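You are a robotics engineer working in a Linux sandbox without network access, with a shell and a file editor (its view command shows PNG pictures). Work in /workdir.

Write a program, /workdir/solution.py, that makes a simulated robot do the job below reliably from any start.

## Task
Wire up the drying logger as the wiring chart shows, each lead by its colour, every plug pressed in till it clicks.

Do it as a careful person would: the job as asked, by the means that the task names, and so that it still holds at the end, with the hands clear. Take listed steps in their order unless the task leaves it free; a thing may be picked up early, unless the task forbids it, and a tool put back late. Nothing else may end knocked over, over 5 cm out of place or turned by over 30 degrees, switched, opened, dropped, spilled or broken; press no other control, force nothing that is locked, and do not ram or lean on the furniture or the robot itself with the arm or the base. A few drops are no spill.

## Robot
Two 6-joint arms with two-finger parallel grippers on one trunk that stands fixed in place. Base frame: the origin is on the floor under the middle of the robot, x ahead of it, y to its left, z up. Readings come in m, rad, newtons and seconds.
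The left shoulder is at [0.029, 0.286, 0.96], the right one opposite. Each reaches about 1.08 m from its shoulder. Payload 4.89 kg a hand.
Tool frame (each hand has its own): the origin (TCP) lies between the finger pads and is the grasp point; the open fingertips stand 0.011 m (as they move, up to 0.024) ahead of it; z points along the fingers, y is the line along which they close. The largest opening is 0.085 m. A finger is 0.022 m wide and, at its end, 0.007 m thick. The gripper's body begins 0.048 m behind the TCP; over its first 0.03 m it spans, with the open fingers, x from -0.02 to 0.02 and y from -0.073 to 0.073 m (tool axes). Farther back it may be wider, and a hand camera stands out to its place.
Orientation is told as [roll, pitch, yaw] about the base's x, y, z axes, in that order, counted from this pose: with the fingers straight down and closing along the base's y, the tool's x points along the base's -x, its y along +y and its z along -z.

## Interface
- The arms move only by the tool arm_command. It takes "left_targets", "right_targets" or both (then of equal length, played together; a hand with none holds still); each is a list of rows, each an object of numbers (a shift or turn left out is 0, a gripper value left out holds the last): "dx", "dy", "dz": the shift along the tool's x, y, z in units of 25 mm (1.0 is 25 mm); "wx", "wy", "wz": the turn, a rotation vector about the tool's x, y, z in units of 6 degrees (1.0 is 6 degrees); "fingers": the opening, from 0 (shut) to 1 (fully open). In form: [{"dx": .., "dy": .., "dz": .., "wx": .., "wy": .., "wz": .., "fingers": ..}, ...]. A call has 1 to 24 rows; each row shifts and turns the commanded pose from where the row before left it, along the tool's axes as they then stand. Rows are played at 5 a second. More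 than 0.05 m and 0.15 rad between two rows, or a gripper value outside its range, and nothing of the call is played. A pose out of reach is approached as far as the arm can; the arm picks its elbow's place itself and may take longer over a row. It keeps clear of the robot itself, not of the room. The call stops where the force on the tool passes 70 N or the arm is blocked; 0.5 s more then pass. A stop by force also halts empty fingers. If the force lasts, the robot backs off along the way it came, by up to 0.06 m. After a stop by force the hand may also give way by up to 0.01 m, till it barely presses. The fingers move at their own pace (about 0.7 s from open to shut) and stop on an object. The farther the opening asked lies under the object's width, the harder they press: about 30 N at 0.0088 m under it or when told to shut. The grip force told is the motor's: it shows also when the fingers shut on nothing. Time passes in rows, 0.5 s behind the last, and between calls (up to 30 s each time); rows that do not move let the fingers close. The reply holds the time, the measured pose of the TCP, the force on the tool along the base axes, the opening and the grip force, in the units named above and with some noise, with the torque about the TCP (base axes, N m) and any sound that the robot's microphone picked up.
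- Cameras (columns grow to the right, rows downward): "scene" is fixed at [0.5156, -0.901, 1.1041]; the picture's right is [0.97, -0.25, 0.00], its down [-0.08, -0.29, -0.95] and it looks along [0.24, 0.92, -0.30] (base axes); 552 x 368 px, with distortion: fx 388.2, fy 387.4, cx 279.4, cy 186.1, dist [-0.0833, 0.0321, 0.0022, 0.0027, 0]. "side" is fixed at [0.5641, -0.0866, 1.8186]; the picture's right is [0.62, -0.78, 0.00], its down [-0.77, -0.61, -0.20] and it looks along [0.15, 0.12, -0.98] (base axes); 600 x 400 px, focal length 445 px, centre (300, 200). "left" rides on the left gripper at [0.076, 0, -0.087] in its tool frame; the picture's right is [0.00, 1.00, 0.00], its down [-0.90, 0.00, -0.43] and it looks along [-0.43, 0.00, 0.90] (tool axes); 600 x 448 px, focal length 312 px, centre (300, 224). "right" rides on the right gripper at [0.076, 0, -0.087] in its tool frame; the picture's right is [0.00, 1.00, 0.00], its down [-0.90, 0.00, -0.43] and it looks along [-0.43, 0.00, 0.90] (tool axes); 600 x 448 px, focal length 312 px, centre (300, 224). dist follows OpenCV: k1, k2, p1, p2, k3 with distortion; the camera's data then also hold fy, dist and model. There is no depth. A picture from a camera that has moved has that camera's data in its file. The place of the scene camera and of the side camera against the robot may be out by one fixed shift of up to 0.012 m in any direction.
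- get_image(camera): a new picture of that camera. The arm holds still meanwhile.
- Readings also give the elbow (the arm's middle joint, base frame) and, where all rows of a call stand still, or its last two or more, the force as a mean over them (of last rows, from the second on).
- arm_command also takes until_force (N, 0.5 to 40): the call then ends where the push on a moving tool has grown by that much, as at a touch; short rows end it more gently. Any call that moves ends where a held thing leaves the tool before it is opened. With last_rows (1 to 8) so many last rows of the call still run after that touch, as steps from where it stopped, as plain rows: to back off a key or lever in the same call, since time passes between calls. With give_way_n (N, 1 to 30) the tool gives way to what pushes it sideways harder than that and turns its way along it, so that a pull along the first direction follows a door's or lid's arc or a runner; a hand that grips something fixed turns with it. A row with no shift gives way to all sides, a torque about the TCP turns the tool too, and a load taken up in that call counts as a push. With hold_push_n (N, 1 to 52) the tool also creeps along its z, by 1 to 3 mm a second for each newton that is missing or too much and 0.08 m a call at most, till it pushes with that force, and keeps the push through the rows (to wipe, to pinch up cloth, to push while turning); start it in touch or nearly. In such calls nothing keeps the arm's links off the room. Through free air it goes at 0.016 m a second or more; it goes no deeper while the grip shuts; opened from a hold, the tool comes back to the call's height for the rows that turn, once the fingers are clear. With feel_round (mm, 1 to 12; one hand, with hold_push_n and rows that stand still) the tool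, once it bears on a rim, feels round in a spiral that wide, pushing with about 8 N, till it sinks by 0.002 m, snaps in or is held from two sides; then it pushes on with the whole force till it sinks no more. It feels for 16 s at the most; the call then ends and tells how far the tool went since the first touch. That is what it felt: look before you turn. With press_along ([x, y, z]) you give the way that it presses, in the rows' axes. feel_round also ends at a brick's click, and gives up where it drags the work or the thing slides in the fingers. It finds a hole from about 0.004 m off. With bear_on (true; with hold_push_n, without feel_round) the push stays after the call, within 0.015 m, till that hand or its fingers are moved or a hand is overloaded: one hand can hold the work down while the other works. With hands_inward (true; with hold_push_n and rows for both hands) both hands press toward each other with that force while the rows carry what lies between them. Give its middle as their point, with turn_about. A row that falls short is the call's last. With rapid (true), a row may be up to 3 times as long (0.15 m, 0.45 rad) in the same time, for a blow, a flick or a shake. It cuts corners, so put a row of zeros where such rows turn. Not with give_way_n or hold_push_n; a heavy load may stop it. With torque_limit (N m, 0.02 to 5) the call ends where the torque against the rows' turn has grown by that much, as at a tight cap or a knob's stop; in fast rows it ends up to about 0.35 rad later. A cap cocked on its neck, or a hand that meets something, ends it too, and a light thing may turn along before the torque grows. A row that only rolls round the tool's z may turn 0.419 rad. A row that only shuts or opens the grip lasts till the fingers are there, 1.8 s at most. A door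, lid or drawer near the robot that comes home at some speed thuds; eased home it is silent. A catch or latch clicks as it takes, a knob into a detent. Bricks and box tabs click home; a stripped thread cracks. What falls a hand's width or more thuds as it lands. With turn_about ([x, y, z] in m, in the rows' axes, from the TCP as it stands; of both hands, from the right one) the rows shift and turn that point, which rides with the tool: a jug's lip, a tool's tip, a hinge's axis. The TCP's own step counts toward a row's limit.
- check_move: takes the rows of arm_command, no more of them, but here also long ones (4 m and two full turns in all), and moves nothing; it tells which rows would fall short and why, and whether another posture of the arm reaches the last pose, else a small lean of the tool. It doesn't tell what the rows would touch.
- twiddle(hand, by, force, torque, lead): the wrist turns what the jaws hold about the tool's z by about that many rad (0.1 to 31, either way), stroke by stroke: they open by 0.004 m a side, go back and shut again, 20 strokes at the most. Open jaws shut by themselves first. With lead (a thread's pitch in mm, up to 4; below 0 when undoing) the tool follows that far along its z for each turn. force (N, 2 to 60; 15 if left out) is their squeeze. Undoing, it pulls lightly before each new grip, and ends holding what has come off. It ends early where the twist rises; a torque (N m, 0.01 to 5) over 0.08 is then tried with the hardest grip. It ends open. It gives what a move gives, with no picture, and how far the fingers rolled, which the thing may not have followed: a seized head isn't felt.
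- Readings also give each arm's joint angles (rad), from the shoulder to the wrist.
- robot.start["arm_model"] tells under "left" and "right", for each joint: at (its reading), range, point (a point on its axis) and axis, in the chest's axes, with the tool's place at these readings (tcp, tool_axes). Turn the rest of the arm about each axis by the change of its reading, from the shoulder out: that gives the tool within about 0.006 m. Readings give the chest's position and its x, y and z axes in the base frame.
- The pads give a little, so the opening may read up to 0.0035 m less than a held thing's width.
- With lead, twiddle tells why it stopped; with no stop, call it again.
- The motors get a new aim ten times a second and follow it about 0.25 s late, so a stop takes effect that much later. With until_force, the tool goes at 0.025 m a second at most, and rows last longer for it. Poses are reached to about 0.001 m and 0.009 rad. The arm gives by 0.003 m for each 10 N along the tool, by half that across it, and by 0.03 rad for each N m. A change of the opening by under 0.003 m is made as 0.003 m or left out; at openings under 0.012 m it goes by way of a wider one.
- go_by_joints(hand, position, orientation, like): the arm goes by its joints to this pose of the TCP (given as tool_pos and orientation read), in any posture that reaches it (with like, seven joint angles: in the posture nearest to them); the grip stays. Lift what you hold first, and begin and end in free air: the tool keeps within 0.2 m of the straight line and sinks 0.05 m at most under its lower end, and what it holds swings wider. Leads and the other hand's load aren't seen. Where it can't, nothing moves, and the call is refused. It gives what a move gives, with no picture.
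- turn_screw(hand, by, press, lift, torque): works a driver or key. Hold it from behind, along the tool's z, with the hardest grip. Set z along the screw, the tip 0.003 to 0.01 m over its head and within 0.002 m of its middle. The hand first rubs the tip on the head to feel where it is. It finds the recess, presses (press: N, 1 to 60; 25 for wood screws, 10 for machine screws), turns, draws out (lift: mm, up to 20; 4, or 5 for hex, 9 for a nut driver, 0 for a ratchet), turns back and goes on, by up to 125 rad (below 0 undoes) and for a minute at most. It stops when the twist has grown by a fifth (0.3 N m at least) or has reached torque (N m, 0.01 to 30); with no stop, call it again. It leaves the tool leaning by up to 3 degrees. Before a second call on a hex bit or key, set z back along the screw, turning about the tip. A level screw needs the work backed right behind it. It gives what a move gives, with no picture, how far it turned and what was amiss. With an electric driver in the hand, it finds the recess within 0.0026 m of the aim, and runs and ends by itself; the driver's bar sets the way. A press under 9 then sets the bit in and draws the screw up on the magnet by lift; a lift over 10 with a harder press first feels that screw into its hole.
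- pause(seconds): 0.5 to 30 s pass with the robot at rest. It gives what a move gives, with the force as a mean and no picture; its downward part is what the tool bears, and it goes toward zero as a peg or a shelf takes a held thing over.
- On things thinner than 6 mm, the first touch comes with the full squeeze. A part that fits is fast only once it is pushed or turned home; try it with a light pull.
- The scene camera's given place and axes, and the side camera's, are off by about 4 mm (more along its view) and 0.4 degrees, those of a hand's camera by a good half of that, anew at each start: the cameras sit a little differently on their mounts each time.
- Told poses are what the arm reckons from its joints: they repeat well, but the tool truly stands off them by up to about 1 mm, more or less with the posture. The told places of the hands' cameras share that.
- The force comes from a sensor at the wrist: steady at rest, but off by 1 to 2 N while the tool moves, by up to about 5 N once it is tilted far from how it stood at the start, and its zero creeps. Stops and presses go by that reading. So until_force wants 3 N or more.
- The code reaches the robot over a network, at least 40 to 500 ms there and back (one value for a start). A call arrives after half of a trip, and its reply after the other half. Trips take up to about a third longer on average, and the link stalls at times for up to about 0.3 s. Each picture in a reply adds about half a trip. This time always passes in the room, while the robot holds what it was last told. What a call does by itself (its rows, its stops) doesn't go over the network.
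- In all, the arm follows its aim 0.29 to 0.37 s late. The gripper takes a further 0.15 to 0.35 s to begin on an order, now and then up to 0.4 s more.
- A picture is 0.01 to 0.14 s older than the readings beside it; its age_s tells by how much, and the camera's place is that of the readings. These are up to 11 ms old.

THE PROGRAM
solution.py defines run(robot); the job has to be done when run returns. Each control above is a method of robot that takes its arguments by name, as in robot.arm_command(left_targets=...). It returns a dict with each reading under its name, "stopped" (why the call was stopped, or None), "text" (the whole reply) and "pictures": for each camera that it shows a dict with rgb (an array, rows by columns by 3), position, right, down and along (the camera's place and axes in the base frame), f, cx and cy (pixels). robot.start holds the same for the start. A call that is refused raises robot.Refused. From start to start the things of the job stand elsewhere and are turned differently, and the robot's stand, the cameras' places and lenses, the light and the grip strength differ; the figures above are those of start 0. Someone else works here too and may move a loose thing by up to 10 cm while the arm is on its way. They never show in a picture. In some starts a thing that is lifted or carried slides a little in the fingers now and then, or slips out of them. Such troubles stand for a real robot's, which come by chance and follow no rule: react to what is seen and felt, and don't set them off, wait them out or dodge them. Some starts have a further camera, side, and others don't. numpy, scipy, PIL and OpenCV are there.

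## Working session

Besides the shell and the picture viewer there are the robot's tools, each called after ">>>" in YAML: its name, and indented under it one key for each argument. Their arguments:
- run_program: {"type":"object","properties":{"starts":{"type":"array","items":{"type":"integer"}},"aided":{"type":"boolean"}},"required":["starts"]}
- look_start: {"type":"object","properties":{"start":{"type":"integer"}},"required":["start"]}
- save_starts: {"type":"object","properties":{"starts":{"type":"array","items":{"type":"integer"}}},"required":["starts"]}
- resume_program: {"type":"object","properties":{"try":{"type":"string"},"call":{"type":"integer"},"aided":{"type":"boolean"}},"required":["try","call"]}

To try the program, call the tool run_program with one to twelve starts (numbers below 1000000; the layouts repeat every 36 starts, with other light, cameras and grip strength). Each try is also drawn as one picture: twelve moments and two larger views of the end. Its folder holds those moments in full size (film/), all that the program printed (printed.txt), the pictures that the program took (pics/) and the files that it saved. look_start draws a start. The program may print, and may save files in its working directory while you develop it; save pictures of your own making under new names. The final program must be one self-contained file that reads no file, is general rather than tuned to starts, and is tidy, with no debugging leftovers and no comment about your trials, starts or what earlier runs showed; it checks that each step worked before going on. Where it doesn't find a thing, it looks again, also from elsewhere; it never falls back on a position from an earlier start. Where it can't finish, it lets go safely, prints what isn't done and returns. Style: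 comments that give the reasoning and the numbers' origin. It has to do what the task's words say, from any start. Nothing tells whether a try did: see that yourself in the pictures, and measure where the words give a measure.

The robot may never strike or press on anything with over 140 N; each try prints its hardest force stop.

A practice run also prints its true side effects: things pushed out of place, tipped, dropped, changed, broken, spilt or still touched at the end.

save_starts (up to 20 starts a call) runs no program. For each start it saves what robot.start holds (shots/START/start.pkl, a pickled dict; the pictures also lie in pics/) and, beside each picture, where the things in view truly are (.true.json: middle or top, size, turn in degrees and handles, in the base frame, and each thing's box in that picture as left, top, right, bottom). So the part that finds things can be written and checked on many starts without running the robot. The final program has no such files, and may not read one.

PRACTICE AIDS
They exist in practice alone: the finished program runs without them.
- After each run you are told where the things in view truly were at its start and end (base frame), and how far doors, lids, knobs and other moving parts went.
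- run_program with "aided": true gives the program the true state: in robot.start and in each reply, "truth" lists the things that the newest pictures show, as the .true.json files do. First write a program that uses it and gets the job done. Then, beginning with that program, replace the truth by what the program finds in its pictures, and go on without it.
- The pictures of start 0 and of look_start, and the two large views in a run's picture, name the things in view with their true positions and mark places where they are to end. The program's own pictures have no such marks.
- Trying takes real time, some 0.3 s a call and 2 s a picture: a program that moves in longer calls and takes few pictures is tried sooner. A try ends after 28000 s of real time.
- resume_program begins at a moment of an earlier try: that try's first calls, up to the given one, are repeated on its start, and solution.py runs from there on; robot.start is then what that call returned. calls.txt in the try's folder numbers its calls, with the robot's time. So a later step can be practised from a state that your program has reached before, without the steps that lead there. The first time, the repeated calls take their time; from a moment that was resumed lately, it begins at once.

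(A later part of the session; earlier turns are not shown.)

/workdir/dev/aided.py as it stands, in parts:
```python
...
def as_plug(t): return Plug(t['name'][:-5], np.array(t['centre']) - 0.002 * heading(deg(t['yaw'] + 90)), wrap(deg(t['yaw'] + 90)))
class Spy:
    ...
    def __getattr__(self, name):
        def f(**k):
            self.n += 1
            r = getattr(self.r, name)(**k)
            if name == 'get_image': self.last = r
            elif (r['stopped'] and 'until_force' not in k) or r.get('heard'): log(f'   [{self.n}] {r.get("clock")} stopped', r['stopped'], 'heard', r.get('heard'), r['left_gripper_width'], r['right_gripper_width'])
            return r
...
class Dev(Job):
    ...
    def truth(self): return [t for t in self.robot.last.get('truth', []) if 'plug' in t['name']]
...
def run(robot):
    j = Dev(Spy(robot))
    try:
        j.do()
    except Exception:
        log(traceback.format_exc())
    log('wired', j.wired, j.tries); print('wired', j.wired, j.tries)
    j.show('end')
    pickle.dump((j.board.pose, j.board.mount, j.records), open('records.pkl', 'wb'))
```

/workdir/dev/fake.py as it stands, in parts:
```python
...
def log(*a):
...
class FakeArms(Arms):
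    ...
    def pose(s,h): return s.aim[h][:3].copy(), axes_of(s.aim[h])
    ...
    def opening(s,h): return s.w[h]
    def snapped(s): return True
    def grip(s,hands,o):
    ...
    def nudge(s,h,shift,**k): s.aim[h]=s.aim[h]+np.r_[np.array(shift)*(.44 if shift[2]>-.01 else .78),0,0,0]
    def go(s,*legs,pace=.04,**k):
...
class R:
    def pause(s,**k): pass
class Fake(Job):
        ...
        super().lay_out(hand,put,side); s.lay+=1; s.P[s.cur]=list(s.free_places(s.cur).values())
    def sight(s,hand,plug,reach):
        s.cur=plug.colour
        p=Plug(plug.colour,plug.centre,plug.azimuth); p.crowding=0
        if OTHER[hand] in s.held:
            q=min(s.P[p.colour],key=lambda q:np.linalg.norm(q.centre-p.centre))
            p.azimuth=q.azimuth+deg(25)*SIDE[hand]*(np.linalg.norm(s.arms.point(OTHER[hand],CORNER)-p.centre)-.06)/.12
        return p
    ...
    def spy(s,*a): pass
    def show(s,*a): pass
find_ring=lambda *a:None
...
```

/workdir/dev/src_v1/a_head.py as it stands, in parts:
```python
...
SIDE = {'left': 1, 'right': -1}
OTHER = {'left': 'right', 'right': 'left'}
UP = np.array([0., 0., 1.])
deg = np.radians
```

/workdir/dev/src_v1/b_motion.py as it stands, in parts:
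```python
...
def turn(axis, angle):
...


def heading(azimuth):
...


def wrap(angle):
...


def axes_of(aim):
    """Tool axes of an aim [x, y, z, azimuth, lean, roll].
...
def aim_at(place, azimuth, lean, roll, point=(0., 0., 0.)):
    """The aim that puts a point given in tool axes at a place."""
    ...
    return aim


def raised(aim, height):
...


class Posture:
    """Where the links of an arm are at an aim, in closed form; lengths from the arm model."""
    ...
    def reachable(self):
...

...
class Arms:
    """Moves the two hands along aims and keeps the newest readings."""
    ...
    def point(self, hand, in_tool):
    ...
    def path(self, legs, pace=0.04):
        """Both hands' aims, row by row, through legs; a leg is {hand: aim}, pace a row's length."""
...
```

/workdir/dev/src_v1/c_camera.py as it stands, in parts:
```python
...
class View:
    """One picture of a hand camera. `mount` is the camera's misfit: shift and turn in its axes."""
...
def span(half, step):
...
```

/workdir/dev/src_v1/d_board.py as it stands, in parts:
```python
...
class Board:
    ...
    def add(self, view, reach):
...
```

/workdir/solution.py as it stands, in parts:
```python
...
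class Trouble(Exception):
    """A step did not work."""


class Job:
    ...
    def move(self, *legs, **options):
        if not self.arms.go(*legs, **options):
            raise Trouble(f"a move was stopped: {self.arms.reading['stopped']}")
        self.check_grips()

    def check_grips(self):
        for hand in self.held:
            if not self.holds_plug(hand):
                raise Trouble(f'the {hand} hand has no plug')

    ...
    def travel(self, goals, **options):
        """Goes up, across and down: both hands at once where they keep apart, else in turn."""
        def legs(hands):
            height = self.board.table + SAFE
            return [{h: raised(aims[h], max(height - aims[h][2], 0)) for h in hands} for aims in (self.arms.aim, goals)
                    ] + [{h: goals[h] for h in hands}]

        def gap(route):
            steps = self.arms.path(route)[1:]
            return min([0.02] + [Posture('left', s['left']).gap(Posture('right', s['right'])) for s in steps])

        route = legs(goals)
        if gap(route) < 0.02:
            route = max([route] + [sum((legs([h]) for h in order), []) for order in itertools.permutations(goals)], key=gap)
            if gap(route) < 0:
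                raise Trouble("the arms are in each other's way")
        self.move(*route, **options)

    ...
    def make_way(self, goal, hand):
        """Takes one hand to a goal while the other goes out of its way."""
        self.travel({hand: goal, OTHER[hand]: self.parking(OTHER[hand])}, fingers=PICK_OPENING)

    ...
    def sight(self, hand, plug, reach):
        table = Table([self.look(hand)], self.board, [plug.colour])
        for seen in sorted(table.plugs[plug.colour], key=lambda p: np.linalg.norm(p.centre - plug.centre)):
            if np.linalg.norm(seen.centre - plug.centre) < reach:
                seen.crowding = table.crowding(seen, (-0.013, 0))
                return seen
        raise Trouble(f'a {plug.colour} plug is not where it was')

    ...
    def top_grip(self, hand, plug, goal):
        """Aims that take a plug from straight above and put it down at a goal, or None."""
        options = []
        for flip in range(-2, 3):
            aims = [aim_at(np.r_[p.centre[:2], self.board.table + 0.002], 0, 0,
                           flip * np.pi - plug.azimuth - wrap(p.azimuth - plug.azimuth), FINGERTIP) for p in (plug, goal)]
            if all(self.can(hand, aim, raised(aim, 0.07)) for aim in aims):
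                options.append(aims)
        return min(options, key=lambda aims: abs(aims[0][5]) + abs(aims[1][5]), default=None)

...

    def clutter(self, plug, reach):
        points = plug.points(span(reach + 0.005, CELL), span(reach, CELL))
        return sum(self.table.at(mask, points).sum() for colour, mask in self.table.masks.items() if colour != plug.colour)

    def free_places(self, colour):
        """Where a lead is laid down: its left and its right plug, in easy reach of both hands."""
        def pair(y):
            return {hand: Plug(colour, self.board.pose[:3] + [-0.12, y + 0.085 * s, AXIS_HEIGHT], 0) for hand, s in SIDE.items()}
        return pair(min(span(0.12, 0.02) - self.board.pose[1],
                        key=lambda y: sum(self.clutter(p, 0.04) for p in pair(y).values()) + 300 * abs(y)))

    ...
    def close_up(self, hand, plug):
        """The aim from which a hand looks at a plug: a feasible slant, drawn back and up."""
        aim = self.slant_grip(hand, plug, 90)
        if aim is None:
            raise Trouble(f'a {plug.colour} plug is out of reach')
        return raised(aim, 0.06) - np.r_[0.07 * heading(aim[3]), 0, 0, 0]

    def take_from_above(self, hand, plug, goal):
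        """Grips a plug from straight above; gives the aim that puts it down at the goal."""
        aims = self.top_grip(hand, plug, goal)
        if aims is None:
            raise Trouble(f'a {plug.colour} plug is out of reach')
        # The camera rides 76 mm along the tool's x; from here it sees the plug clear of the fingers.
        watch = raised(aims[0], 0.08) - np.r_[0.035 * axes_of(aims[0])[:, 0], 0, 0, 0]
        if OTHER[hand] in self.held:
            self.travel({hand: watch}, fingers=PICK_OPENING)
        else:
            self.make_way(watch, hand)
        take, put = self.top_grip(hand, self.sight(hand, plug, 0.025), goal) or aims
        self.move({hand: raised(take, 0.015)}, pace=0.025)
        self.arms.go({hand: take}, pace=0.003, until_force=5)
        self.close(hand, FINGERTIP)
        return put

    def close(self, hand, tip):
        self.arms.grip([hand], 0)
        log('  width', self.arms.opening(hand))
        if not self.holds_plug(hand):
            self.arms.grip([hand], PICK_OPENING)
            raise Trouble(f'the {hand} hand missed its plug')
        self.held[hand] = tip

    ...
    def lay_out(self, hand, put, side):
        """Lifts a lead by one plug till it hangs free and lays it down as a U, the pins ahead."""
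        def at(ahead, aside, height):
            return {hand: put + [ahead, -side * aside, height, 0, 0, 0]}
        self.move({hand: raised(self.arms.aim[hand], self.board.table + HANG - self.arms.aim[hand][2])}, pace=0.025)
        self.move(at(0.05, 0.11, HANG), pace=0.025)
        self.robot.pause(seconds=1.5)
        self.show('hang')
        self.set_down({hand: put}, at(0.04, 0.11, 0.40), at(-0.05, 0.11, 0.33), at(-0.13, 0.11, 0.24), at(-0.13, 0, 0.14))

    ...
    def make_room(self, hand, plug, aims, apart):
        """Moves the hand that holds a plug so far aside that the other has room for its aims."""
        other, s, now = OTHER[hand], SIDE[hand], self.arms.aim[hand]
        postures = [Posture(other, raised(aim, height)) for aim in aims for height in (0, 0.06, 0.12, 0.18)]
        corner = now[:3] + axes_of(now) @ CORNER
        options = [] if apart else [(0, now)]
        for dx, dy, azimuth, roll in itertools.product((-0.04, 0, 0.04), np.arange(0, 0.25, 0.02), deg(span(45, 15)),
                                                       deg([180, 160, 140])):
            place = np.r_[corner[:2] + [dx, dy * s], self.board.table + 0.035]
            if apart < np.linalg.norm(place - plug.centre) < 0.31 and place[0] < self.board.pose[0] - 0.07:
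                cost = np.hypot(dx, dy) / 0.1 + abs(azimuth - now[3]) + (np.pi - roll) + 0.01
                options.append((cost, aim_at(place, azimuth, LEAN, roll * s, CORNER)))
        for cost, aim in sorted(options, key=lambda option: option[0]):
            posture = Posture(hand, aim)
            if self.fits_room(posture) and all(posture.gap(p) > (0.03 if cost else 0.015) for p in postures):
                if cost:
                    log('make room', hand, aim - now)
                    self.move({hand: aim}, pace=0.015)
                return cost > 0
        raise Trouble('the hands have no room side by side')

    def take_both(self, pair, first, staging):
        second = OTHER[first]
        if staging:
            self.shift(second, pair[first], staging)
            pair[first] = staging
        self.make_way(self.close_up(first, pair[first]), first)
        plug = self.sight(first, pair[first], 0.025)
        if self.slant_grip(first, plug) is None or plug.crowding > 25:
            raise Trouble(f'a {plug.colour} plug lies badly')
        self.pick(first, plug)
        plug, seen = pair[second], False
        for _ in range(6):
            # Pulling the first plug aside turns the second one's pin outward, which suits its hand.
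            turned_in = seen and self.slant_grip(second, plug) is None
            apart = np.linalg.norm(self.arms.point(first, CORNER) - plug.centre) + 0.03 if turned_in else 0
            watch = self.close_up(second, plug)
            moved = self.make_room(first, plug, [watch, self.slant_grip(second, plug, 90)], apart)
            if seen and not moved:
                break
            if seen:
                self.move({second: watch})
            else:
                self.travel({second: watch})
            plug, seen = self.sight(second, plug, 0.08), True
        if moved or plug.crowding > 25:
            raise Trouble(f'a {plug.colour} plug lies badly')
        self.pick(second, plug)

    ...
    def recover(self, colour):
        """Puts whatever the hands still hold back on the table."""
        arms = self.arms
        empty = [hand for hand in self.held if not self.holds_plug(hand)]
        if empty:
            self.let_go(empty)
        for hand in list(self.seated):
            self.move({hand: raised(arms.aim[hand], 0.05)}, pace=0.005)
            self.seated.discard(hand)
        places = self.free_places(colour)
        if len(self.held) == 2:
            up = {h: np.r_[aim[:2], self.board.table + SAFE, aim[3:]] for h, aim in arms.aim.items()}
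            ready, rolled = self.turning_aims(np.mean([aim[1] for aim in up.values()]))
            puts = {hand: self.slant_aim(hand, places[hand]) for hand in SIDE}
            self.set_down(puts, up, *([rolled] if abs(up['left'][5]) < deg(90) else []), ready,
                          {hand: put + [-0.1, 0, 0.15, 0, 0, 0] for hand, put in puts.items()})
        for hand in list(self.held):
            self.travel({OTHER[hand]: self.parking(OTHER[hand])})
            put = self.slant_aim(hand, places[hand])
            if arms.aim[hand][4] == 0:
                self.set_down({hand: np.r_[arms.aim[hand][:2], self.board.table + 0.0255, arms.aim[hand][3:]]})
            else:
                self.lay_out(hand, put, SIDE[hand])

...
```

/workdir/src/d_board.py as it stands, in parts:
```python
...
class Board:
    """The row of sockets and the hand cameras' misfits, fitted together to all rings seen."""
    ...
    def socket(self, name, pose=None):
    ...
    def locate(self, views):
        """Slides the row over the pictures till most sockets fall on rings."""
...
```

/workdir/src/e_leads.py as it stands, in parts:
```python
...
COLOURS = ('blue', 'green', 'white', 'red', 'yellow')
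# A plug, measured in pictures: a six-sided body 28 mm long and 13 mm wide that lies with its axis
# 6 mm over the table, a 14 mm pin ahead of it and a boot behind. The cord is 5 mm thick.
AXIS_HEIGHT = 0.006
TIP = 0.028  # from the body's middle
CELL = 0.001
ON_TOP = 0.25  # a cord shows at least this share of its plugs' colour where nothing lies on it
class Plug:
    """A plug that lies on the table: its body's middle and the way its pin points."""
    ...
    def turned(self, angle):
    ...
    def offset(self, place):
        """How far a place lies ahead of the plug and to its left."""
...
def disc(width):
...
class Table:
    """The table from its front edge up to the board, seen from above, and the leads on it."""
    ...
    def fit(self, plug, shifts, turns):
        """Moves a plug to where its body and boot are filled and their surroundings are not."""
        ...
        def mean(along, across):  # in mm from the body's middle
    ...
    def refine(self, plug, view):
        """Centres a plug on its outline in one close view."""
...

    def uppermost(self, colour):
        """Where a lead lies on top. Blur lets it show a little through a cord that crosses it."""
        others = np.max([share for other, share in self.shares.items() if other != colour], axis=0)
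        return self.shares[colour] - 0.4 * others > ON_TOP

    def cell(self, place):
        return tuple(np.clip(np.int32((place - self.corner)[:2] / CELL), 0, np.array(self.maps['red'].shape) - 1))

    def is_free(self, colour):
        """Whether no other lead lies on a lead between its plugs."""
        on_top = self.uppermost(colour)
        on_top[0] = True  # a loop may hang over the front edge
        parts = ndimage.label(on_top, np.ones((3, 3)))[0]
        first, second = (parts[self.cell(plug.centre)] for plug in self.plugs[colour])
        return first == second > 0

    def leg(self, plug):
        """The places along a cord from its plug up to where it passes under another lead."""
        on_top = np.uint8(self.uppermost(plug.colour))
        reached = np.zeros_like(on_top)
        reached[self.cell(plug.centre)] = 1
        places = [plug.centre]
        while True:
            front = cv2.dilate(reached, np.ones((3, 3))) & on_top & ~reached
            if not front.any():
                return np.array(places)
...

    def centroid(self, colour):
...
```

```bash
cd /workdir && python - <<'EOF'
p='src/e_leads.py'; s=open(p).read()
a=s.index('    def uppermost(self, colour):'); b=s.index('    def cell(self')
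s=s[:a]+'''    def uppermost(self, colour):
        """Where no other loose lead lies on a lead."""
        others = np.max([share for other, share in self.shares.items() if other != colour], axis=0)
        on_top = np.uint8(self.shares[colour] - 0.4 * others > ON_TOP)  # blur lets a covered cord shine through
        for plug in self.plugs[colour]:  # glare may bleach a plug's top
            cv2.circle(on_top, self.cell(plug.centre)[::-1], 8, 1, -1)
        for wired in set(COLOURS) - set(self.plugs):  # a wired cord only hangs in the way
            on_top |= cv2.dilate(self.masks[wired], disc(7)) & cv2.dilate(on_top, disc(25))
        return on_top

'''+s[b:]
s=s.replace('''        return tuple(np.clip(np.int32((place - self.corner)[:2] / CELL), 0, np.array(self.maps['red'].shape) - 1))''',
'''        return tuple(np.clip((place - self.corner)[:2] / CELL, 0, np.array(self.maps['red'].shape) - 1).astype(int).tolist())''')
s=s.replace("on_top[0] = True  #","on_top[0] = 1  #").replace("on_top = np.uint8(self.uppermost(plug.colour))","on_top = self.uppermost(plug.colour)")
s=s.replace("        return first == second > 0\n","        return first == second\n")
open(p,'w').write(s)
EOF
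cat > src/g_job.py <<'EOF'


# ---------------------------------------------------------------- the job

# The wiring chart: the sockets of each lead.
CHART = {'green': {'left': 'BOOK', 'right': 'IN 1'}, 'blue': {'left': 'AIR', 'right': 'IN 4'},
         'white': {'left': 'IN 3', 'right': 'DRIP'}, 'yellow': {'left': 'OUT 1', 'right': 'FAN'},
         'red': {'left': 'OUT 2', 'right': 'ALARM'}}
LEAN = deg(45)
PIN = np.array([np.sin(LEAN), 0., np.cos(LEAN)])
CORNER = np.array([-0.011, 0., 0.0235])
HEEL = np.array([0.011, 0., 0.024])
FINGERTIP = np.array([0., 0., 0.0235])
GRIP_BACK = 0.008
GRIPPED = (-0.014, -0.002)
PICK_OPENING = 0.024
SAFE = 0.2
HANG = 0.45


class Trouble(Exception):
    """A step did not work."""


class Job:
    def __init__(self, robot):
        self.robot, self.arms, self.board = robot, Arms(robot), Board()
        self.held, self.taken_at, self.entered, self.plugged = {}, {}, set(), set()
        self.tries = dict.fromkeys(COLOURS, 0)

    def open_sockets(self, colour):
        return {hand: name for hand, name in CHART[colour].items() if name not in self.plugged}

    # ---- moving

    def fits_room(self, posture):
        x, y, z = (posture.centres[1:] - self.board.pose[:3]).T
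        r = posture.radii[1:]
        beside = (x + r > -0.42) & (np.abs(y + 0.022) + r > 0.58)
        table = (x + r > -0.3) & (z - r < 0.002)
        modules = (x + r > 0.03) & (z - r < 0.12)
        return posture.reachable() and not (beside | table | modules).any()

    def can(self, hand, *aims):
        return all(self.fits_room(Posture(hand, aim)) for aim in aims)

    def move(self, *legs, **options):
        if not self.arms.go(*legs, **options):
            raise Trouble(f"a move was stopped: {self.arms.reading['stopped']}")
        self.check_grips()

    def check_grips(self):
        for hand in self.held:
            if not self.holds_plug(hand):
                raise Trouble(f'the {hand} hand has no plug')

    def holds_plug(self, hand):
        return 0.0105 < self.arms.opening(hand) < 0.0145

    def travel(self, goals, **options):
        """Goes up, across and down: both hands at once where they keep apart, else in turn."""
        def legs(hands):
            height = self.board.table + SAFE
            return [{h: raised(aims[h], max(height - aims[h][2], 0)) for h in hands} for aims in (self.arms.aim, goals)
                    ] + [{h: goals[h] for h in hands}]

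        def gap(route):
            steps = self.arms.path(route)[1:]
            return min([0.02] + [Posture('left', s['left']).gap(Posture('right', s['right'])) for s in steps])

        route = legs(goals)
        if gap(route) < 0.02:
            route = max([route] + [sum((legs([h]) for h in order), []) for order in itertools.permutations(goals)], key=gap)
            if gap(route) < 0:
                raise Trouble("the arms are in each other's way")
        self.move(*route, **options)

    def parking(self, hand):
        s = SIDE[hand]
        return np.r_[self.board.pose[:3] + [-0.11, 0.42 * s - 0.022, 0.45], deg(10) * s, deg(20), deg(120) * s]

    def make_way(self, goal, hand):
        """Takes one hand to a goal while the other goes out of its way."""
        self.travel({hand: goal, OTHER[hand]: self.parking(OTHER[hand])}, fingers=PICK_OPENING)

    # ---- looking

    def look(self, hand):
        picture = self.robot.get_image(camera=hand)['pictures'][hand]
        return View(hand, picture, self.arms.pose(hand), self.board.mount[hand])

    def survey(self):
        def both(x, y, z, azimuth, lean, roll):
            return {hand: np.array([x, y * s, z, deg(azimuth) * s, deg(lean), deg(roll) * s]) for hand, s in SIDE.items()}

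        views = []
        for aim in [(0.73, 0.22, 1.05, 0, 0, 0), (0.83, 0.28, 0.93, 0, 0, 0), (0.80, 0.13, 0.93, -20, 25, 0),
                    (0.80, 0.16, 0.87, 0, 45, 0)]:
            self.move(both(*aim), fingers=PICK_OPENING)
            views += [self.look(hand) for hand in SIDE]
        self.move(both(0.76, 0.2, 0.95, 0, 45, 0), both(0.76, 0.2, 0.95, 5, 45, 180), both(0.80, 0.14, 0.85, 0, 45, 180))
        views += [self.look(hand) for hand in SIDE]
        score = self.board.locate(views[:4])
        for view in views:
            self.board.add(view, 0.009)
        self.board.fit()
        log('board', self.board.pose, 'score', score, len(self.board.sightings), len({name for _, name, _ in self.board.sightings}))

    def overview(self):
        views = []
        for ahead, aside in ((-0.165, 0.22), (-0.11, 0.33), (-0.13, 0.13)):
            self.travel({hand: np.r_[self.board.pose[:3] + [ahead, aside * s - 0.03, 0.29], 0, 0, 0]
                         for hand, s in SIDE.items()}, fingers=PICK_OPENING)
            views += [self.look(hand) for hand in SIDE]
            empty = {name for name in self.plugged for view in views[-2:]
                     if find_ring(view, self.board.socket(name), 0.002) is not None}
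            if empty: log('EMPTY', empty)
            self.plugged -= empty
            loose = [colour for colour in COLOURS if self.open_sockets(colour)]
            self.table = Table(views, self.board, loose)
            if all(len(self.table.plugs[colour]) >= len(self.open_sockets(colour)) for colour in loose):
                break

    def sight(self, hand, plug, reach):
        """Finds a plug again from close by; gives it and the table as seen from there."""
        view = self.look(hand)
        table = Table([view], self.board, [plug.colour])
        for seen in sorted(table.plugs[plug.colour], key=lambda p: np.linalg.norm(p.centre - plug.centre)):
            if np.linalg.norm(seen.centre - plug.centre) < reach:
                table.refine(seen, view)
                return seen, table
        raise Trouble(f'a {plug.colour} plug is not where it was')

    # ---- planning grips

    def slant_aim(self, hand, plug):
        corner = np.r_[plug.centre[:2], self.board.table] - GRIP_BACK * heading(plug.azimuth)
        return aim_at(corner, plug.azimuth, LEAN, np.pi * SIDE[hand], CORNER)

    def slant_grip(self, hand, plug, slack=6):
        for off in sorted(range(-slack, slack + 1, 2), key=abs):
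            aim = self.slant_aim(hand, plug.turned(deg(off)))
            if self.can(hand, aim, raised(aim, 0.07)):
                return aim
        return None

    def top_grip(self, hand, plug, goal):
        """Aims that take a plug from straight above and put it down at a goal, or None."""
        options = []
        for flip in range(-2, 3):
            aims = [aim_at(np.r_[p.centre[:2], self.board.table + 0.001], 0, 0,
                           flip * np.pi - plug.azimuth - wrap(p.azimuth - plug.azimuth), FINGERTIP) for p in (plug, goal)]
            if all(self.can(hand, aim, raised(aim, 0.07)) for aim in aims):
                options.append(aims)
        return min(options, key=lambda aims: abs(aims[0][5]) + abs(aims[1][5]), default=None)

    def mover(self, plug, goal):
        """The hand that can shift a plug to a goal, the nearer one first, or None."""
        hands = sorted(SIDE, key=lambda hand: -SIDE[hand] * (plug.centre[1] + goal.centre[1]))
        return next((hand for hand in hands if self.top_grip(hand, plug, goal)), None)

    def better_place(self, hand, plug, partner):
        """The nearest clear place where a hand takes a plug with ease, on its side of the partner."""
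        options = []
        for ahead, aside, azimuth in itertools.product(np.arange(-0.18, -0.08, 0.02), span(0.3, 0.02), deg(span(30, 10))):
            goal = Plug(plug.colour, [self.board.pose[0] + ahead, plug.centre[1] + aside, plug.centre[2]], azimuth)
            way = goal.centre - partner
            if way[1] * SIDE[hand] > 0.045 and np.linalg.norm(way) < 0.24:
                options.append((np.linalg.norm(goal.centre - plug.centre) / 0.1 + abs(wrap(azimuth - plug.azimuth)) / deg(60)
                                + self.table.clutter(goal, 0.027) / 20, goal))
        for _, goal in sorted(options, key=lambda option: option[0]):
            if all(self.slant_grip(hand, goal.turned(deg(off)), 0) is not None for off in (-12, 12)) and self.mover(plug, goal):
                return goal
        return None

    def free_places(self, colour):
        """Where a lead is laid down: its left and its right plug, in easy reach of both hands."""
        def pair(y):
            return {hand: Plug(colour, self.board.pose[:3] + [-0.12, y + 0.085 * s, AXIS_HEIGHT], 0) for hand, s in SIDE.items()}
        return pair(min(span(0.12, 0.02) - self.board.pose[1],
                        key=lambda y: sum(self.table.clutter(p, 0.04) for p in pair(y).values()) + 300 * abs(y)))

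    # ---- picking up and putting down

    def close_up(self, hand, plug):
        """The aim from which a hand looks at a plug: a feasible slant, drawn back and up."""
        aim = self.slant_grip(hand, plug, 90)
        if aim is None:
            raise Trouble(f'a {plug.colour} plug is out of reach')
        return raised(aim, 0.06) - np.r_[0.07 * heading(aim[3]), 0, 0, 0]

    def take_from_above(self, hand, plug, goal):
        """Grips a plug from straight above; gives the aim that puts it down at the goal."""
        take, put = self.top_grip(hand, plug, goal)
        # The camera rides 76 mm along the tool's x; from here it sees the plug clear of the fingers.
        self.make_way(raised(take, 0.08) - np.r_[0.035 * axes_of(take)[:, 0], 0, 0, 0], hand)
        plug, table = self.sight(hand, plug, 0.02)
        # The grip goes off centre where that keeps the fingers, 7 mm thick, off the plug's neighbours.
        aside = min(span(0.004, 0.002), key=lambda aside: 1000 * abs(aside) + sum(
            table.crowding(plug, (-0.011, 0.011), (aside + edge, aside + edge + 0.009)) for edge in (-0.02, 0.011)))
        plug.centre += aside * heading(plug.azimuth + np.pi / 2)
        take, put = self.top_grip(hand, plug, goal) or (take, put)
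        self.move({hand: raised(take, 0.018)}, pace=0.025)
        self.arms.go({hand: take}, pace=0.002, until_force=6)
        log('  top grip', aside, 'height', self.arms.point(hand, FINGERTIP)[2] - self.board.table)
        self.close(hand, FINGERTIP)
        return put

    def close(self, hand, tip):
        self.arms.grip([hand], 0)
        if not self.holds_plug(hand):
            log('  width', self.arms.opening(hand))
            self.arms.grip([hand], PICK_OPENING)
            raise Trouble(f'the {hand} hand missed its plug')
        self.held[hand], self.taken_at[hand] = tip, self.arms.aim[hand]

    def set_down(self, aims, *legs):
        self.move(*legs, {hand: raised(aim, 0.018) for hand, aim in aims.items()}, pace=0.02)
        for hand, aim in aims.items():
            self.arms.go({hand: raised(aim, 0.001)}, pace=0.003, until_force=5)
        self.let_go(list(aims))
        self.move({hand: raised(aim, 0.07) for hand, aim in aims.items()}, pace=0.02)

    def let_go(self, hands):
        self.arms.grip(hands, PICK_OPENING)
        for hand in hands:
            self.held.pop(hand, None)
            self.entered.discard(hand)

    def shift(self, plug, goal):
        hand = self.mover(plug, goal)
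        log('shift', hand, plug, '->', goal)
        put = self.take_from_above(hand, plug, goal)
        self.set_down({hand: put}, {hand: raised(self.arms.aim[hand], 0.025)}, {hand: raised(put, 0.025)})

    def lay_out(self, hand, put, side):
        """Lifts a lead by one plug till it hangs free and lays it down as a U, the pins ahead."""
        def at(ahead, aside, height):
            return {hand: put + [ahead, -side * aside, height, 0, 0, 0]}
        self.move({hand: raised(self.arms.aim[hand], self.board.table + HANG - self.arms.aim[hand][2])}, pace=0.025)
        self.move(at(0.05, 0.11, HANG), pace=0.025)
        self.robot.pause(seconds=1.5)
        self.set_down({hand: put}, at(0.04, 0.11, 0.40), at(-0.05, 0.11, 0.33), at(-0.13, 0.11, 0.24), at(-0.13, 0, 0.14))

    def pull_free(self, plug):
        side = 'left' if plug.offset(self.table.centroid(plug.colour))[1] < 0 else 'right'
        goal = self.free_places(plug.colour)[side]
        hand = self.mover(plug, goal)
        log('pull free', hand, plug, side)
        if hand is None:
            raise Trouble(f'a {plug.colour} plug is out of reach')
        self.lay_out(hand, self.take_from_above(hand, plug, goal), SIDE[side])

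    def pick(self, hand, plug, table):
        arms = self.arms
        aim = self.slant_grip(hand, plug)
        if aim is None or table.crowding(plug, GRIPPED) > 30:
            raise Trouble(f'a {plug.colour} plug lies badly')
        self.move({hand: raised(aim, 0.02)}, pace=0.025)
        arms.go({hand: raised(aim, 0.004)}, pace=0.004, until_force=6)
        arms.nudge(hand, [0, 0, -0.009], pace=0.001, until_force=4)
        floor = arms.point(hand, CORNER)[2]
        log('pick', hand, plug, 'floor %.1f' % (1000 * (floor - self.board.table)))
        floor = np.clip(floor, self.board.table - 0.0015, self.board.table + 0.0015)
        arms.go({hand: raised(aim, floor - self.board.table + 0.0006)})
        place, axes = arms.pose(hand)
        self.close(hand, axes.T @ (np.r_[plug.centre[:2], floor + AXIS_HEIGHT] - place) * [1, 0, 1] + TIP * PIN)
        self.move({hand: raised(aim, 0.03)}, pace=0.012)

    def make_room(self, hand, plug, aims, apart):
        """Moves the hand that holds a plug so far aside that the other has room for its aims."""
        other, s, now = OTHER[hand], SIDE[hand], self.arms.aim[hand]
        postures = [Posture(other, raised(aim, height)) for aim in aims for height in (0, 0.06, 0.12, 0.18)]
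        corner = now[:3] + axes_of(now) @ CORNER
        options = [] if apart else [(0, now)]
        for dx, dy, azimuth, roll in itertools.product((-0.04, 0, 0.04), np.arange(0, 0.25, 0.02), deg(span(45, 15)),
                                                       deg([180, 160, 140])):
            place = np.r_[corner[:2] + [dx, dy * s], self.board.table + 0.035]
            if apart < np.linalg.norm(place - plug.centre) < 0.31 and place[0] < self.board.pose[0] - 0.07:
                cost = np.hypot(dx, dy) / 0.1 + abs(azimuth - now[3]) + (np.pi - roll) + 0.01
                options.append((cost, aim_at(place, azimuth, LEAN, roll * s, CORNER)))
        for cost, aim in sorted(options, key=lambda option: option[0]):
            posture = Posture(hand, aim)
            if self.fits_room(posture) and all(posture.gap(p) > (0.035 if cost else 0.012) for p in postures):
                if cost:
                    log('make room', hand, np.round(aim - now, 2))
                    self.move({hand: aim}, pace=0.015)
                return cost > 0
        raise Trouble('the hands have no room side by side')

    def take_first(self, hand, plug):
        self.make_way(self.close_up(hand, plug), hand)
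        self.pick(hand, *self.sight(hand, plug, 0.02))

    def take_second(self, hand, plug):
        first, table = OTHER[hand], None
        for _ in range(8):
            # Pulling the first plug aside turns the second one's pin outward, which suits its hand.
            turned_in = table and self.slant_grip(hand, plug) is None and plug.azimuth * SIDE[hand] < 0
            apart = np.linalg.norm(self.arms.point(first, CORNER) - plug.centre) + 0.03 if turned_in else 0
            watch = self.close_up(hand, plug)
            moved = self.make_room(first, plug, [watch, self.slant_grip(hand, plug, 90)], apart)
            if table and not moved:
                return self.pick(hand, plug, table)
            (self.move if table else self.travel)({hand: watch})
            plug, table = self.sight(hand, plug, 0.08)
        raise Trouble('the hands have no room side by side')

    # ---- plugging in

    def turning_aims(self, middle):
        x, z = self.board.pose[0], self.board.table + SAFE
        ready = {h: np.array([x - 0.12, middle + 0.12 * SIDE[h], z, 0, LEAN, deg(140) * SIDE[h]]) for h in self.held}
        rolled = {h: np.array([x - 0.1, middle + 0.14 * SIDE[h], z, deg(-10) * SIDE[h], LEAN, 0]) for h in self.held}
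        return ready, rolled

    def lifted(self):
        return {h: np.r_[self.arms.aim[h][:2], self.board.table + SAFE, self.arms.aim[h][3:]] for h in self.held}

    def over(self, hand, place):
        return aim_at(place, deg(-10) * SIDE[hand], LEAN, 0, self.held[hand])

    def carry(self, colour):
        """Brings the held plugs over their sockets; gives the sockets' places as seen from there."""
        sockets = {hand: self.board.socket(name) for hand, name in CHART[colour].items()}
        self.move(self.lifted(), *self.turning_aims(np.mean([socket[1] for socket in sockets.values()])),
                  {hand: self.over(hand, sockets[hand] + 0.08 * UP) for hand in self.held}, pace=0.025)
        for hand in self.held:
            ring = find_ring(self.look(hand), sockets[hand], 0.003)
            log('ring', hand, None if ring is None else np.round((ring - sockets[hand]) * 1000, 1))
            if ring is not None:
                sockets[hand] = ring
        self.move({hand: self.over(hand, sockets[hand] + 0.02 * UP) for hand in self.held}, pace=0.02)
        return sockets

    def depth(self, hand, socket):
        return (socket - self.arms.point(hand, self.held[hand]))[2]

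    def push(self, hand, socket, depth, force, pace=0.001):
        """Pushes a plug down, to a depth or a force at the most; gives the depth reached."""
        self.arms.nudge(hand, (self.depth(hand, socket) - depth) * UP, pace=pace, until_force=force)
        log('  push', hand, force, np.round((self.arms.point(hand, self.held[hand]) - socket) * 1000, 1), self.arms.force(hand)[2], self.arms.reading.get('heard') or '')
        self.check_grips()
        return self.depth(hand, socket)

    def enter(self, hand, socket):
        """Feels a pin into its hole."""
        frame = turn(UP, self.arms.aim[hand][3])
        # A touch beside the hole tells how far the plug really stands out of the fingers.
        self.move({hand: self.over(hand, socket + frame @ [0, 0.004, 0.014])}, pace=0.02)
        self.held[hand] = self.held[hand] - self.push(hand, socket, 0.012, 5, 0.0015) * PIN
        for ahead, aside in [(0, 0), (-2, 0), (2, 0), (-4, 0), (4, 0), (0, 2), (0, -2), (-6, 0), (6, 0), (-8, 0), (8, 0)]:
            clear = raised(self.arms.aim[hand], max(self.depth(hand, socket) + 0.003, 0))
            self.move({hand: clear}, {hand: self.over(hand, socket + frame @ [ahead, aside, 3] / 1000)}, pace=0.004)
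            depth = self.push(hand, socket, 0.01, 5)
            # A plug that leans jams in the hole's mouth, but it turns easily between the pads: the
            # hand goes sideways till the plug stands upright and sinks.
            for way in np.array([1] * 9 + [-1] * 16) * (-1 if ahead > 0 else 1):
                if not 0.001 < depth < 0.0065:
                    break
                self.arms.nudge(hand, 0.002 * way * frame[:, 0], until_force=10)
                depth = self.push(hand, socket, 0.01, 8)
            if depth >= 0.0065:
                self.entered.add(hand)
                return
        raise Trouble('a plug did not find its hole')

    def press_home(self, hand, socket):
        """Presses an entered plug in till it clicks, and lets go of it."""
        arms = self.arms
        clicked = False
        for force in (22, 36):
            room = (arms.point(hand, HEEL) - socket)[2] - 0.001
            if not clicked and room > 0.001:
                self.push(hand, socket, self.depth(hand, socket) + room + 0.0002 * force, force, 0.002)
                clicked = arms.snapped()
        self.let_go([hand])
        if not clicked or self.test_shoulder:
            # The pads slide on the body: bear on its shoulder instead, with the fingers round the boot.
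            above = aim_at(socket + 0.04 * UP + 0.001 * heading(arms.aim[hand][3]), *arms.aim[hand][3:], HEEL)
            self.move({hand: np.r_[arms.aim[hand][:2], above[2:]]}, {hand: above}, pace=0.005)
            arms.grip([hand], 0.0085)
            arms.nudge(hand, -0.022 * UP, until_force=40)
            clicked = arms.snapped() or clicked
            log('  SHOULDER', hand, np.round((arms.point(hand, HEEL) - socket) * 1000, 1), arms.force(hand), arms.opening(hand), arms.reading.get('heard'))
            self.move({hand: above}, pace=0.005)
            arms.grip([hand], PICK_OPENING)
        return clicked

    def back_off(self, hands):
        back = {h: self.arms.aim[h] - np.r_[0.06 * axes_of(self.arms.aim[h])[:, 2], 0, 0, 0] for h in hands}
        self.move(back, pace=0.012)
        self.move({h: aim + [-0.08, 0, 0.1, 0, 0, 0] for h, aim in back.items()}, pace=0.025)

    def wire(self, plugs):
        """Plugs in the plugs of one lead, given as {hand: plug} in the order of picking."""
        for take, (hand, plug) in zip((self.take_first, self.take_second), plugs.items()):
            take(hand, plug)
        sockets = self.carry(plug.colour)
        for hand in plugs:
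            self.enter(hand, sockets[hand])
        for hand in plugs:
            if not self.press_home(hand, sockets[hand]):
                log('NO CLICK', hand)
            self.plugged.add(CHART[plug.colour][hand])
        self.back_off(plugs)

    def recover(self, colour):
        """Puts whatever the hands still hold back on the table."""
        arms = self.arms
        empty = [hand for hand in self.held if not self.holds_plug(hand)]
        if empty:
            self.let_go(empty)
        for hand in list(self.entered):
            self.entered.discard(hand)
            self.move({hand: raised(arms.aim[hand], 0.03)}, pace=0.004)
        places = self.free_places(colour)
        if len(self.held) == 2:
            up = self.lifted()
            ready, rolled = self.turning_aims(np.mean([aim[1] for aim in up.values()]))
            puts = {hand: self.slant_aim(hand, places[hand]) for hand in SIDE}
            self.set_down(puts, up, *([rolled] if abs(up['left'][5]) < deg(90) else []), ready,
                          {hand: put + [-0.1, 0, 0.15, 0, 0, 0] for hand, put in puts.items()})
        for hand in list(self.held):
            self.travel({OTHER[hand]: self.parking(OTHER[hand])})
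            if arms.aim[hand][2] < self.board.table + 0.07 or arms.aim[hand][4] == 0:
                self.set_down({hand: self.taken_at[hand]})
            else:
                self.lay_out(hand, self.slant_aim(hand, places[hand]), SIDE[hand])

    # ---- deciding

    def ends(self, colour):
        """A lead's loose plugs by hand; seen along its U, the left plug is the left hand's."""
        plugs, hands = self.table.plugs[colour], list(self.open_sockets(colour))
        if len(hands) == len(plugs) == 2:
            chord, bulge = plugs[1].centre - plugs[0].centre, self.table.centroid(colour) - plugs[0].centre
            if abs(chord[1]) > 0.04:
                plugs = plugs[::1 if chord[1] < 0 else -1]
            else:
                plugs = plugs[::1 if np.cross(chord, bulge)[2] < 0 else -1]
        return dict(zip(hands, plugs))

    def faults(self, colour):
        """How badly each loose plug of a lead lies for its hand; 0 where it can be picked."""
        ends = self.ends(colour)
        middle = np.mean([plug.centre[1] for plug in ends.values()])
        order = sorted(ends, key=lambda hand: SIDE[hand] * middle)  # the hand that has to reach across first
        if abs(middle) < 0.08 and (self.slant_grip(order[0], ends[order[0]], 2) is None or self.tries[colour] % 2):
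            order.reverse()
        faults = {}
        for hand in order:
            plug = ends[hand]
            crowding = self.table.crowding(plug, GRIPPED)
            # Only the first plug must be in reach as it lies; pulling on it turns the second.
            out_of_reach = self.slant_grip(hand, plug, 2 if hand == order[0] else 60) is None
            faults[hand] = (crowding > 15) * (1 + 15 / (crowding + 1)) + out_of_reach + max(abs(plug.azimuth) - deg(60), 0)
        return faults

    def crossings(self, colours):
        """Shifts that undo a crossing, the one nearest to the plugs first.

        The upper lead's plug goes over the lower one's plug and down on its other side.
        """
        legs = {plug: self.table.leg(plug) for colour in colours for plug in self.table.plugs[colour]}
        options = []
        for (upper, leg), (lower, lower_leg) in itertools.permutations(legs.items(), 2):
            misses = np.linalg.norm(leg - lower_leg[-1], axis=1)
            if upper.colour != lower.colour and misses.min() < 0.009:
                side = -np.sign(lower.offset(upper.centre)[1])
                goals = [Plug(upper.colour, place, lower.azimuth)
                         for place in lower.points(span(0.05, 0.01), side * np.arange(0.024, 0.045, 0.003)).reshape(-1, 3)
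                         if place[0] < self.board.pose[0] - 0.07]
                length = np.linalg.norm(upper.centre - leg[misses.argmin()])
                goals.sort(key=lambda goal: self.table.clutter(goal, 0.022) / 1000
                           + abs(np.linalg.norm(goal.centre - lower_leg[-1]) - length))
                options += [(misses.argmin() + len(lower_leg), upper, goal) for goal in goals[:1] if self.mover(upper, goal)]
        return [option[1:] for option in sorted(options, key=lambda option: option[0])]

    def decide(self):
        """The next thing to do, as a colour and an action: wire a lead if one lies well, else tidy."""
        table = self.table
        whole = [colour for colour, plugs in table.plugs.items() if len(plugs) >= len(self.open_sockets(colour))]
        covered = [colour for colour in whole if len(self.open_sockets(colour)) == 2 and not table.is_free(colour)]
        faults = {colour: self.faults(colour) for colour in whole if colour not in covered}
        log('plugs', table.plugs, 'covered', covered, 'faults', {c: {h[0]: round(float(f), 1) for h, f in v.items()} for c, v in faults.items()})
        # Leads near the board go first, since wired cords come to hang over that strip.
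        for colour in sorted(faults, key=lambda c: any(faults[c].values()) + 0.3 * self.tries[c] - table.plugs[c][0].centre[0]):
            ends, fault = self.ends(colour), faults[colour]
            if not any(fault.values()):
                return colour, lambda: self.wire({hand: ends[hand] for hand in fault})
            for hand in sorted((hand for hand in fault if fault[hand]), key=fault.get, reverse=True):
                other = OTHER[hand]
                goal = self.better_place(hand, ends[hand], ends[other].centre if other in ends
                                         else self.board.socket(CHART[colour][other]))
                if goal:
                    return colour, lambda: self.shift(ends[hand], goal)
        for plug, goal in self.crossings(covered):
            if self.tries[plug.colour] < 3:
                return plug.colour, lambda: self.shift(plug, goal)
        plugs = [plug for colour, some in table.plugs.items() for plug in some if len(self.open_sockets(colour)) == 2]
        if not plugs:
            return None, None
        plug = min(plugs, key=lambda p: table.crowding(p, (-0.012, 0.012)) + 40 * self.tries[p.colour])
        return plug.colour, lambda: self.pull_free(plug)

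    def step(self):
        colour, action = self.decide()
        if colour is None:
            return
        self.tries[colour] += 1
        for _ in range(5):
            try:
                return action()
            except Trouble as trouble:
                log('TROUBLE', colour, trouble)
                self.show('trouble')
                action = lambda: self.recover(colour)

    def do(self):
        self.survey()
        for _ in range(self.rounds):
            self.overview()
            if not self.table.plugs:
                break
            self.step()
        self.travel({hand: self.parking(hand) for hand in SIDE})
EOF
python - <<'EOF'
p='/workdir/src/e_leads.py'; s=open(p).read()
s=s.rstrip('\n')+'''

    def clutter(self, plug, reach):
        """Square millimetres of other leads round a plug."""
        points = plug.points(span(reach + 0.005, CELL), span(reach, CELL))
        return sum(self.at(mask, points).sum() for colour, mask in self.masks.items() if colour != plug.colour)
'''
open(p,'w').write(s)
p='/workdir/dev/aided.py'; s=open(p).read()
a=s.index('    def sight('); b=s.index('    def show(')
s=s[:a]+'''    rounds = 12; test_shoulder = False
    def sight(self, hand, plug, reach):
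        p, table = super().sight(hand, plug, reach)
        e = ''
        if self.truth():
            t = min(self.truth(), key=lambda t: np.linalg.norm(t['centre'] - p.centre)); tilt = t['tilt']
            if abs(wrap(deg(t['yaw'] + 90) - p.azimuth)) > 2: t = dict(t, yaw=t['yaw'] + 180)
            t = as_plug(t)
            e = np.round(t.offset(p.centre) * 1000, 1), round(np.degrees(wrap(p.azimuth - t.azimuth))), tilt
        log(f'   [{self.robot.n}] sight', hand, p, 'crowd %.0f' % table.crowding(p, GRIPPED), 'score %.2f/%.2f' % (p.score / p.level, p.level), 'err', *e)
        return p, table
    def step(self):
        log(f'--- step at call {self.robot.n}, clock', self.arms.reading['clock']); super().step()
'''+s[b:]
s=s.replace("log('wired', j.wired, j.tries); print('wired', j.wired, j.tries)","log('plugged', len(j.plugged), j.tries, j.arms.reading['clock']); print('plugged', len(j.plugged), j.tries)")
s=s.replace("r['stopped'], 'heard'","(r['stopped'] or '')[:110], 'heard'").replace("elif (r['stopped'] and 'until_force' not in k) or r.get('heard'):","elif (r['stopped'] and 'as was asked' not in r['stopped']) or r.get('heard') not in (None, 'snap'):")
open(p,'w').write(s)
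EOF
cat dev/fake.py
```

```text
"""Kinematic stand-in: checks reach, room and arm gaps along all paths for all layouts."""
import glob, json, sys, pickle
for f in sorted(glob.glob('/workdir/src/*.py')): exec(open(f).read())
np.set_printoptions(precision=3, suppress=True, linewidth=200)
VERB='-v' in sys.argv
def log(*a):
    if VERB or 'TROUBLE' in str(a[0]): print(*a)
Plug.__repr__ = lambda p: f'{p.colour[0]}({p.centre[0]:.3f},{p.centre[1]:.3f})@{np.degrees(p.azimuth):.0f}'
class FakeArms(Arms):
    def __init__(s, start, job):
        s.job=job; s.aim={h:np.r_[start[h+'_tool_pos'],0,0,0] for h in SIDE}; s.w={h:.085 for h in SIDE}; s.reading={'stopped':None}; s.worst=(1,''); s.bad=set(); s.rows=0
    def pose(s,h): return s.aim[h][:3].copy(), axes_of(s.aim[h])
    def force(s,h): return np.zeros(3)
    def opening(s,h): return s.w[h]
    def snapped(s): return True
    def grip(s,hands,o):
        for h in hands: s.w[h]=o or .0128
    def nudge(s,h,shift,**k): s.aim[h]=s.aim[h]+np.r_[np.array(shift)*(.44 if shift[2]>-.01 else .78),0,0,0]
    def go(s,*legs,pace=.04,**k):
        steps=s.path(legs); fr=sys._getframe(1); names=[]; s.rows+=len(s.path(legs,pace))+4
        while fr and len(names)<4: names.append(fr.f_code.co_name); fr=fr.f_back
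        tag='<'.join(n for n in names if n!='move')
        for st in steps[1:]:
            P={h:Posture(h,st[h]) for h in SIDE}
            g=P['left'].gap(P['right'])
            if g<s.worst[0]: s.worst=(round(g,3),tag)
            for h in SIDE:
                if not P[h].reachable(): s.bad.add((tag,h,'reach' if P[h].stretch>.805 else 'bend' if P[h].bend<.3 else 'roll'))
                elif not s.job.fits_room(P[h]) and 'insert' not in tag and 'back_off' not in tag and not ('carry' in tag and st[h][2]<.9): s.bad.add((tag,h,'room'))
        s.aim=steps[-1]; return True
class FakeTable:
    masks={}
    def __init__(s,plugs): s.plugs=plugs
    def unbroken(s,c): return .5
    def crowding(s,*a): return 0
class R:
    def pause(s,**k): pass
class Fake(Job):
    def __init__(s,n,jit):
        start=pickle.load(open(f'/workdir/shots/{n}/start.pkl','rb'))
        t=json.load(open(glob.glob(f'/workdir/shots/{n}/pics/*scene*.true.json')[0])); t=t if isinstance(t,list) else t.get('things',t)
        s.robot=R(); s.board=Board(); s.board.pose=np.array([.886,-.03 if n==0 else .022,.74,0]); s.arms=FakeArms(start,s)
        s.held, s.seated, s.wired = {}, set(), []; s.tries=dict.fromkeys(COLOURS,0); s.rng=np.random.default_rng(n+jit)
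        s.P={}
        for c in COLOURS:
            d=np.r_[s.rng.uniform(-.05,0),s.rng.uniform(-.09,.09),0]*(jit>0)
            s.P[c]=[Plug(c,np.array(x['centre'])+d,wrap(deg(x['yaw']+90))) for x in t if x['name']==c+' plug']
            for p in s.P[c]: p.centre[0]=max(p.centre[0],.66)
        s.shifts=0; s.lay=0
    def survey(s): s.arms.aim={h:np.array([.8,.14*k,.85,0,LEAN,np.pi*k]) for h,k in SIDE.items()}
    def overview(s,colours):
        s.travel({hand: np.r_[s.board.pose[:3] + [-.165, .22 * k - 0.03, 0.29], 0, 0, 0] for hand, k in SIDE.items()})
        s.table=FakeTable({c:s.P[c] for c in colours}); s.turned=False
    def shift(s,hand,plug,goal):
        super().shift(hand,plug,goal); plug.centre,plug.azimuth=goal.centre,goal.azimuth; s.shifts+=1
    def lay_out(s,hand,put,side):
        super().lay_out(hand,put,side); s.lay+=1; s.P[s.cur]=list(s.free_places(s.cur).values())
    def sight(s,hand,plug,reach):
        s.cur=plug.colour
        p=Plug(plug.colour,plug.centre,plug.azimuth); p.crowding=0
        if OTHER[hand] in s.held:
            q=min(s.P[p.colour],key=lambda q:np.linalg.norm(q.centre-p.centre))
            p.azimuth=q.azimuth+deg(25)*SIDE[hand]*(np.linalg.norm(s.arms.point(OTHER[hand],CORNER)-p.centre)-.06)/.12
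        return p
    def look(s,h): return None
    def spy(s,*a): pass
    def show(s,*a): pass
find_ring=lambda *a:None
if __name__=='__main__':
    jit=int(sys.argv[1]); ns=[int(a) for a in sys.argv[2:] if a!='-v'] or range(36)
    import collections; bad=collections.Counter(); out=[]
    for n in ns:
        j=Fake(n,jit); j.do()
        for b in j.arms.bad: bad[b]+=1
        if j.arms.worst[0]<.012 or len(j.wired)<5 or j.lay: print(n,'wired',len(j.wired),'shifts',j.shifts,'lay',j.lay,'gap',j.arms.worst)
        out.append((j.shifts,j.arms.rows))
    print(np.mean(out,0)); [print(k,v) for k,v in bad.items()]
```

```bash
cd /workdir && python - <<'EOF'
p='dev/fake.py'; s=open(p).read()
a=s.index('class FakeTable'); b=s.index('class R:')
s=s[:a]+'''class FakeTable:
    def __init__(s,plugs): s.plugs=plugs
    def is_free(s,c): return True
    def crowding(s,*a): return 0
    def clutter(s,*a): return 0
    def centroid(s,c): return np.mean([p.centre-0.1*heading(p.azimuth) for p in s.plugs[c]],0)
'''+s[b:]
s=s.replace("s.held, s.seated, s.wired = {}, set(), [];","s.held, s.taken_at, s.entered, s.plugged = {}, {}, set(), set(); s.rounds=12; s.test_shoulder=False;")
s=s.replace("def overview(s,colours):","def overview(s):").replace("for c in colours}); s.turned=False","for c in COLOURS if s.open_sockets(c)})")
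s=s.replace("""    def shift(s,hand,plug,goal):
        super().shift(hand,plug,goal)""","""    def enter(s,hand,socket): s.move({hand:s.over(hand,socket-0.009*UP)})
    def shift(s,plug,goal):
        super().shift(plug,goal)""")
s=s.replace("p=Plug(plug.colour,plug.centre,plug.azimuth); p.crowding=0","p=Plug(plug.colour,plug.centre,plug.azimuth)").replace("        return p\n    def look","        return p, s.table\n    def look")
s=s.replace("'insert' not in tag","'enter' not in tag").replace("len(j.wired)<5","len(j.plugged)<10").replace("len(j.wired)","len(j.plugged)")
s=s.replace("+deg(25)*SIDE[hand]*(np.linalg.norm(s.arms.point(OTHER[hand],CORNER)-p.centre)-.06)/.12","+(deg(85)*SIDE[hand]-q.azimuth)*(1-np.exp(-max(np.linalg.norm(s.arms.point(OTHER[hand],CORNER)-p.centre)-.06,0)/.16))")
s=s.replace("s.reading={'stopped':None}","s.reading={'stopped':None,'clock':0}")
open(p,'w').write(s)
EOF
nproc; (time python dev/fake.py 0) 2>&1 | tail -40
```

```text
2
26 wired 10 shifts 3 lay 0 gap (np.float64(0.011), 'carry<wire<<lambda>')
[   1.111 1585.528]
('travel<make_way<take_first', 'left', 'reach') 2

real	0m42.941s
user	0m42.863s
sys	0m0.107s
```

```bash
cd /workdir && sed -i 's/            if not clicked and room > 0.001:/            if not clicked and room > 0.001 and not self.test_shoulder:/' src/g_job.py && cat src/*.py dev/aided.py | sed 's/rounds = 12; test_shoulder = False/rounds = 2; test_shoulder = True/' > solution.py && python -c "exec(open('solution.py').read())"
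```

```text
(no output)
```

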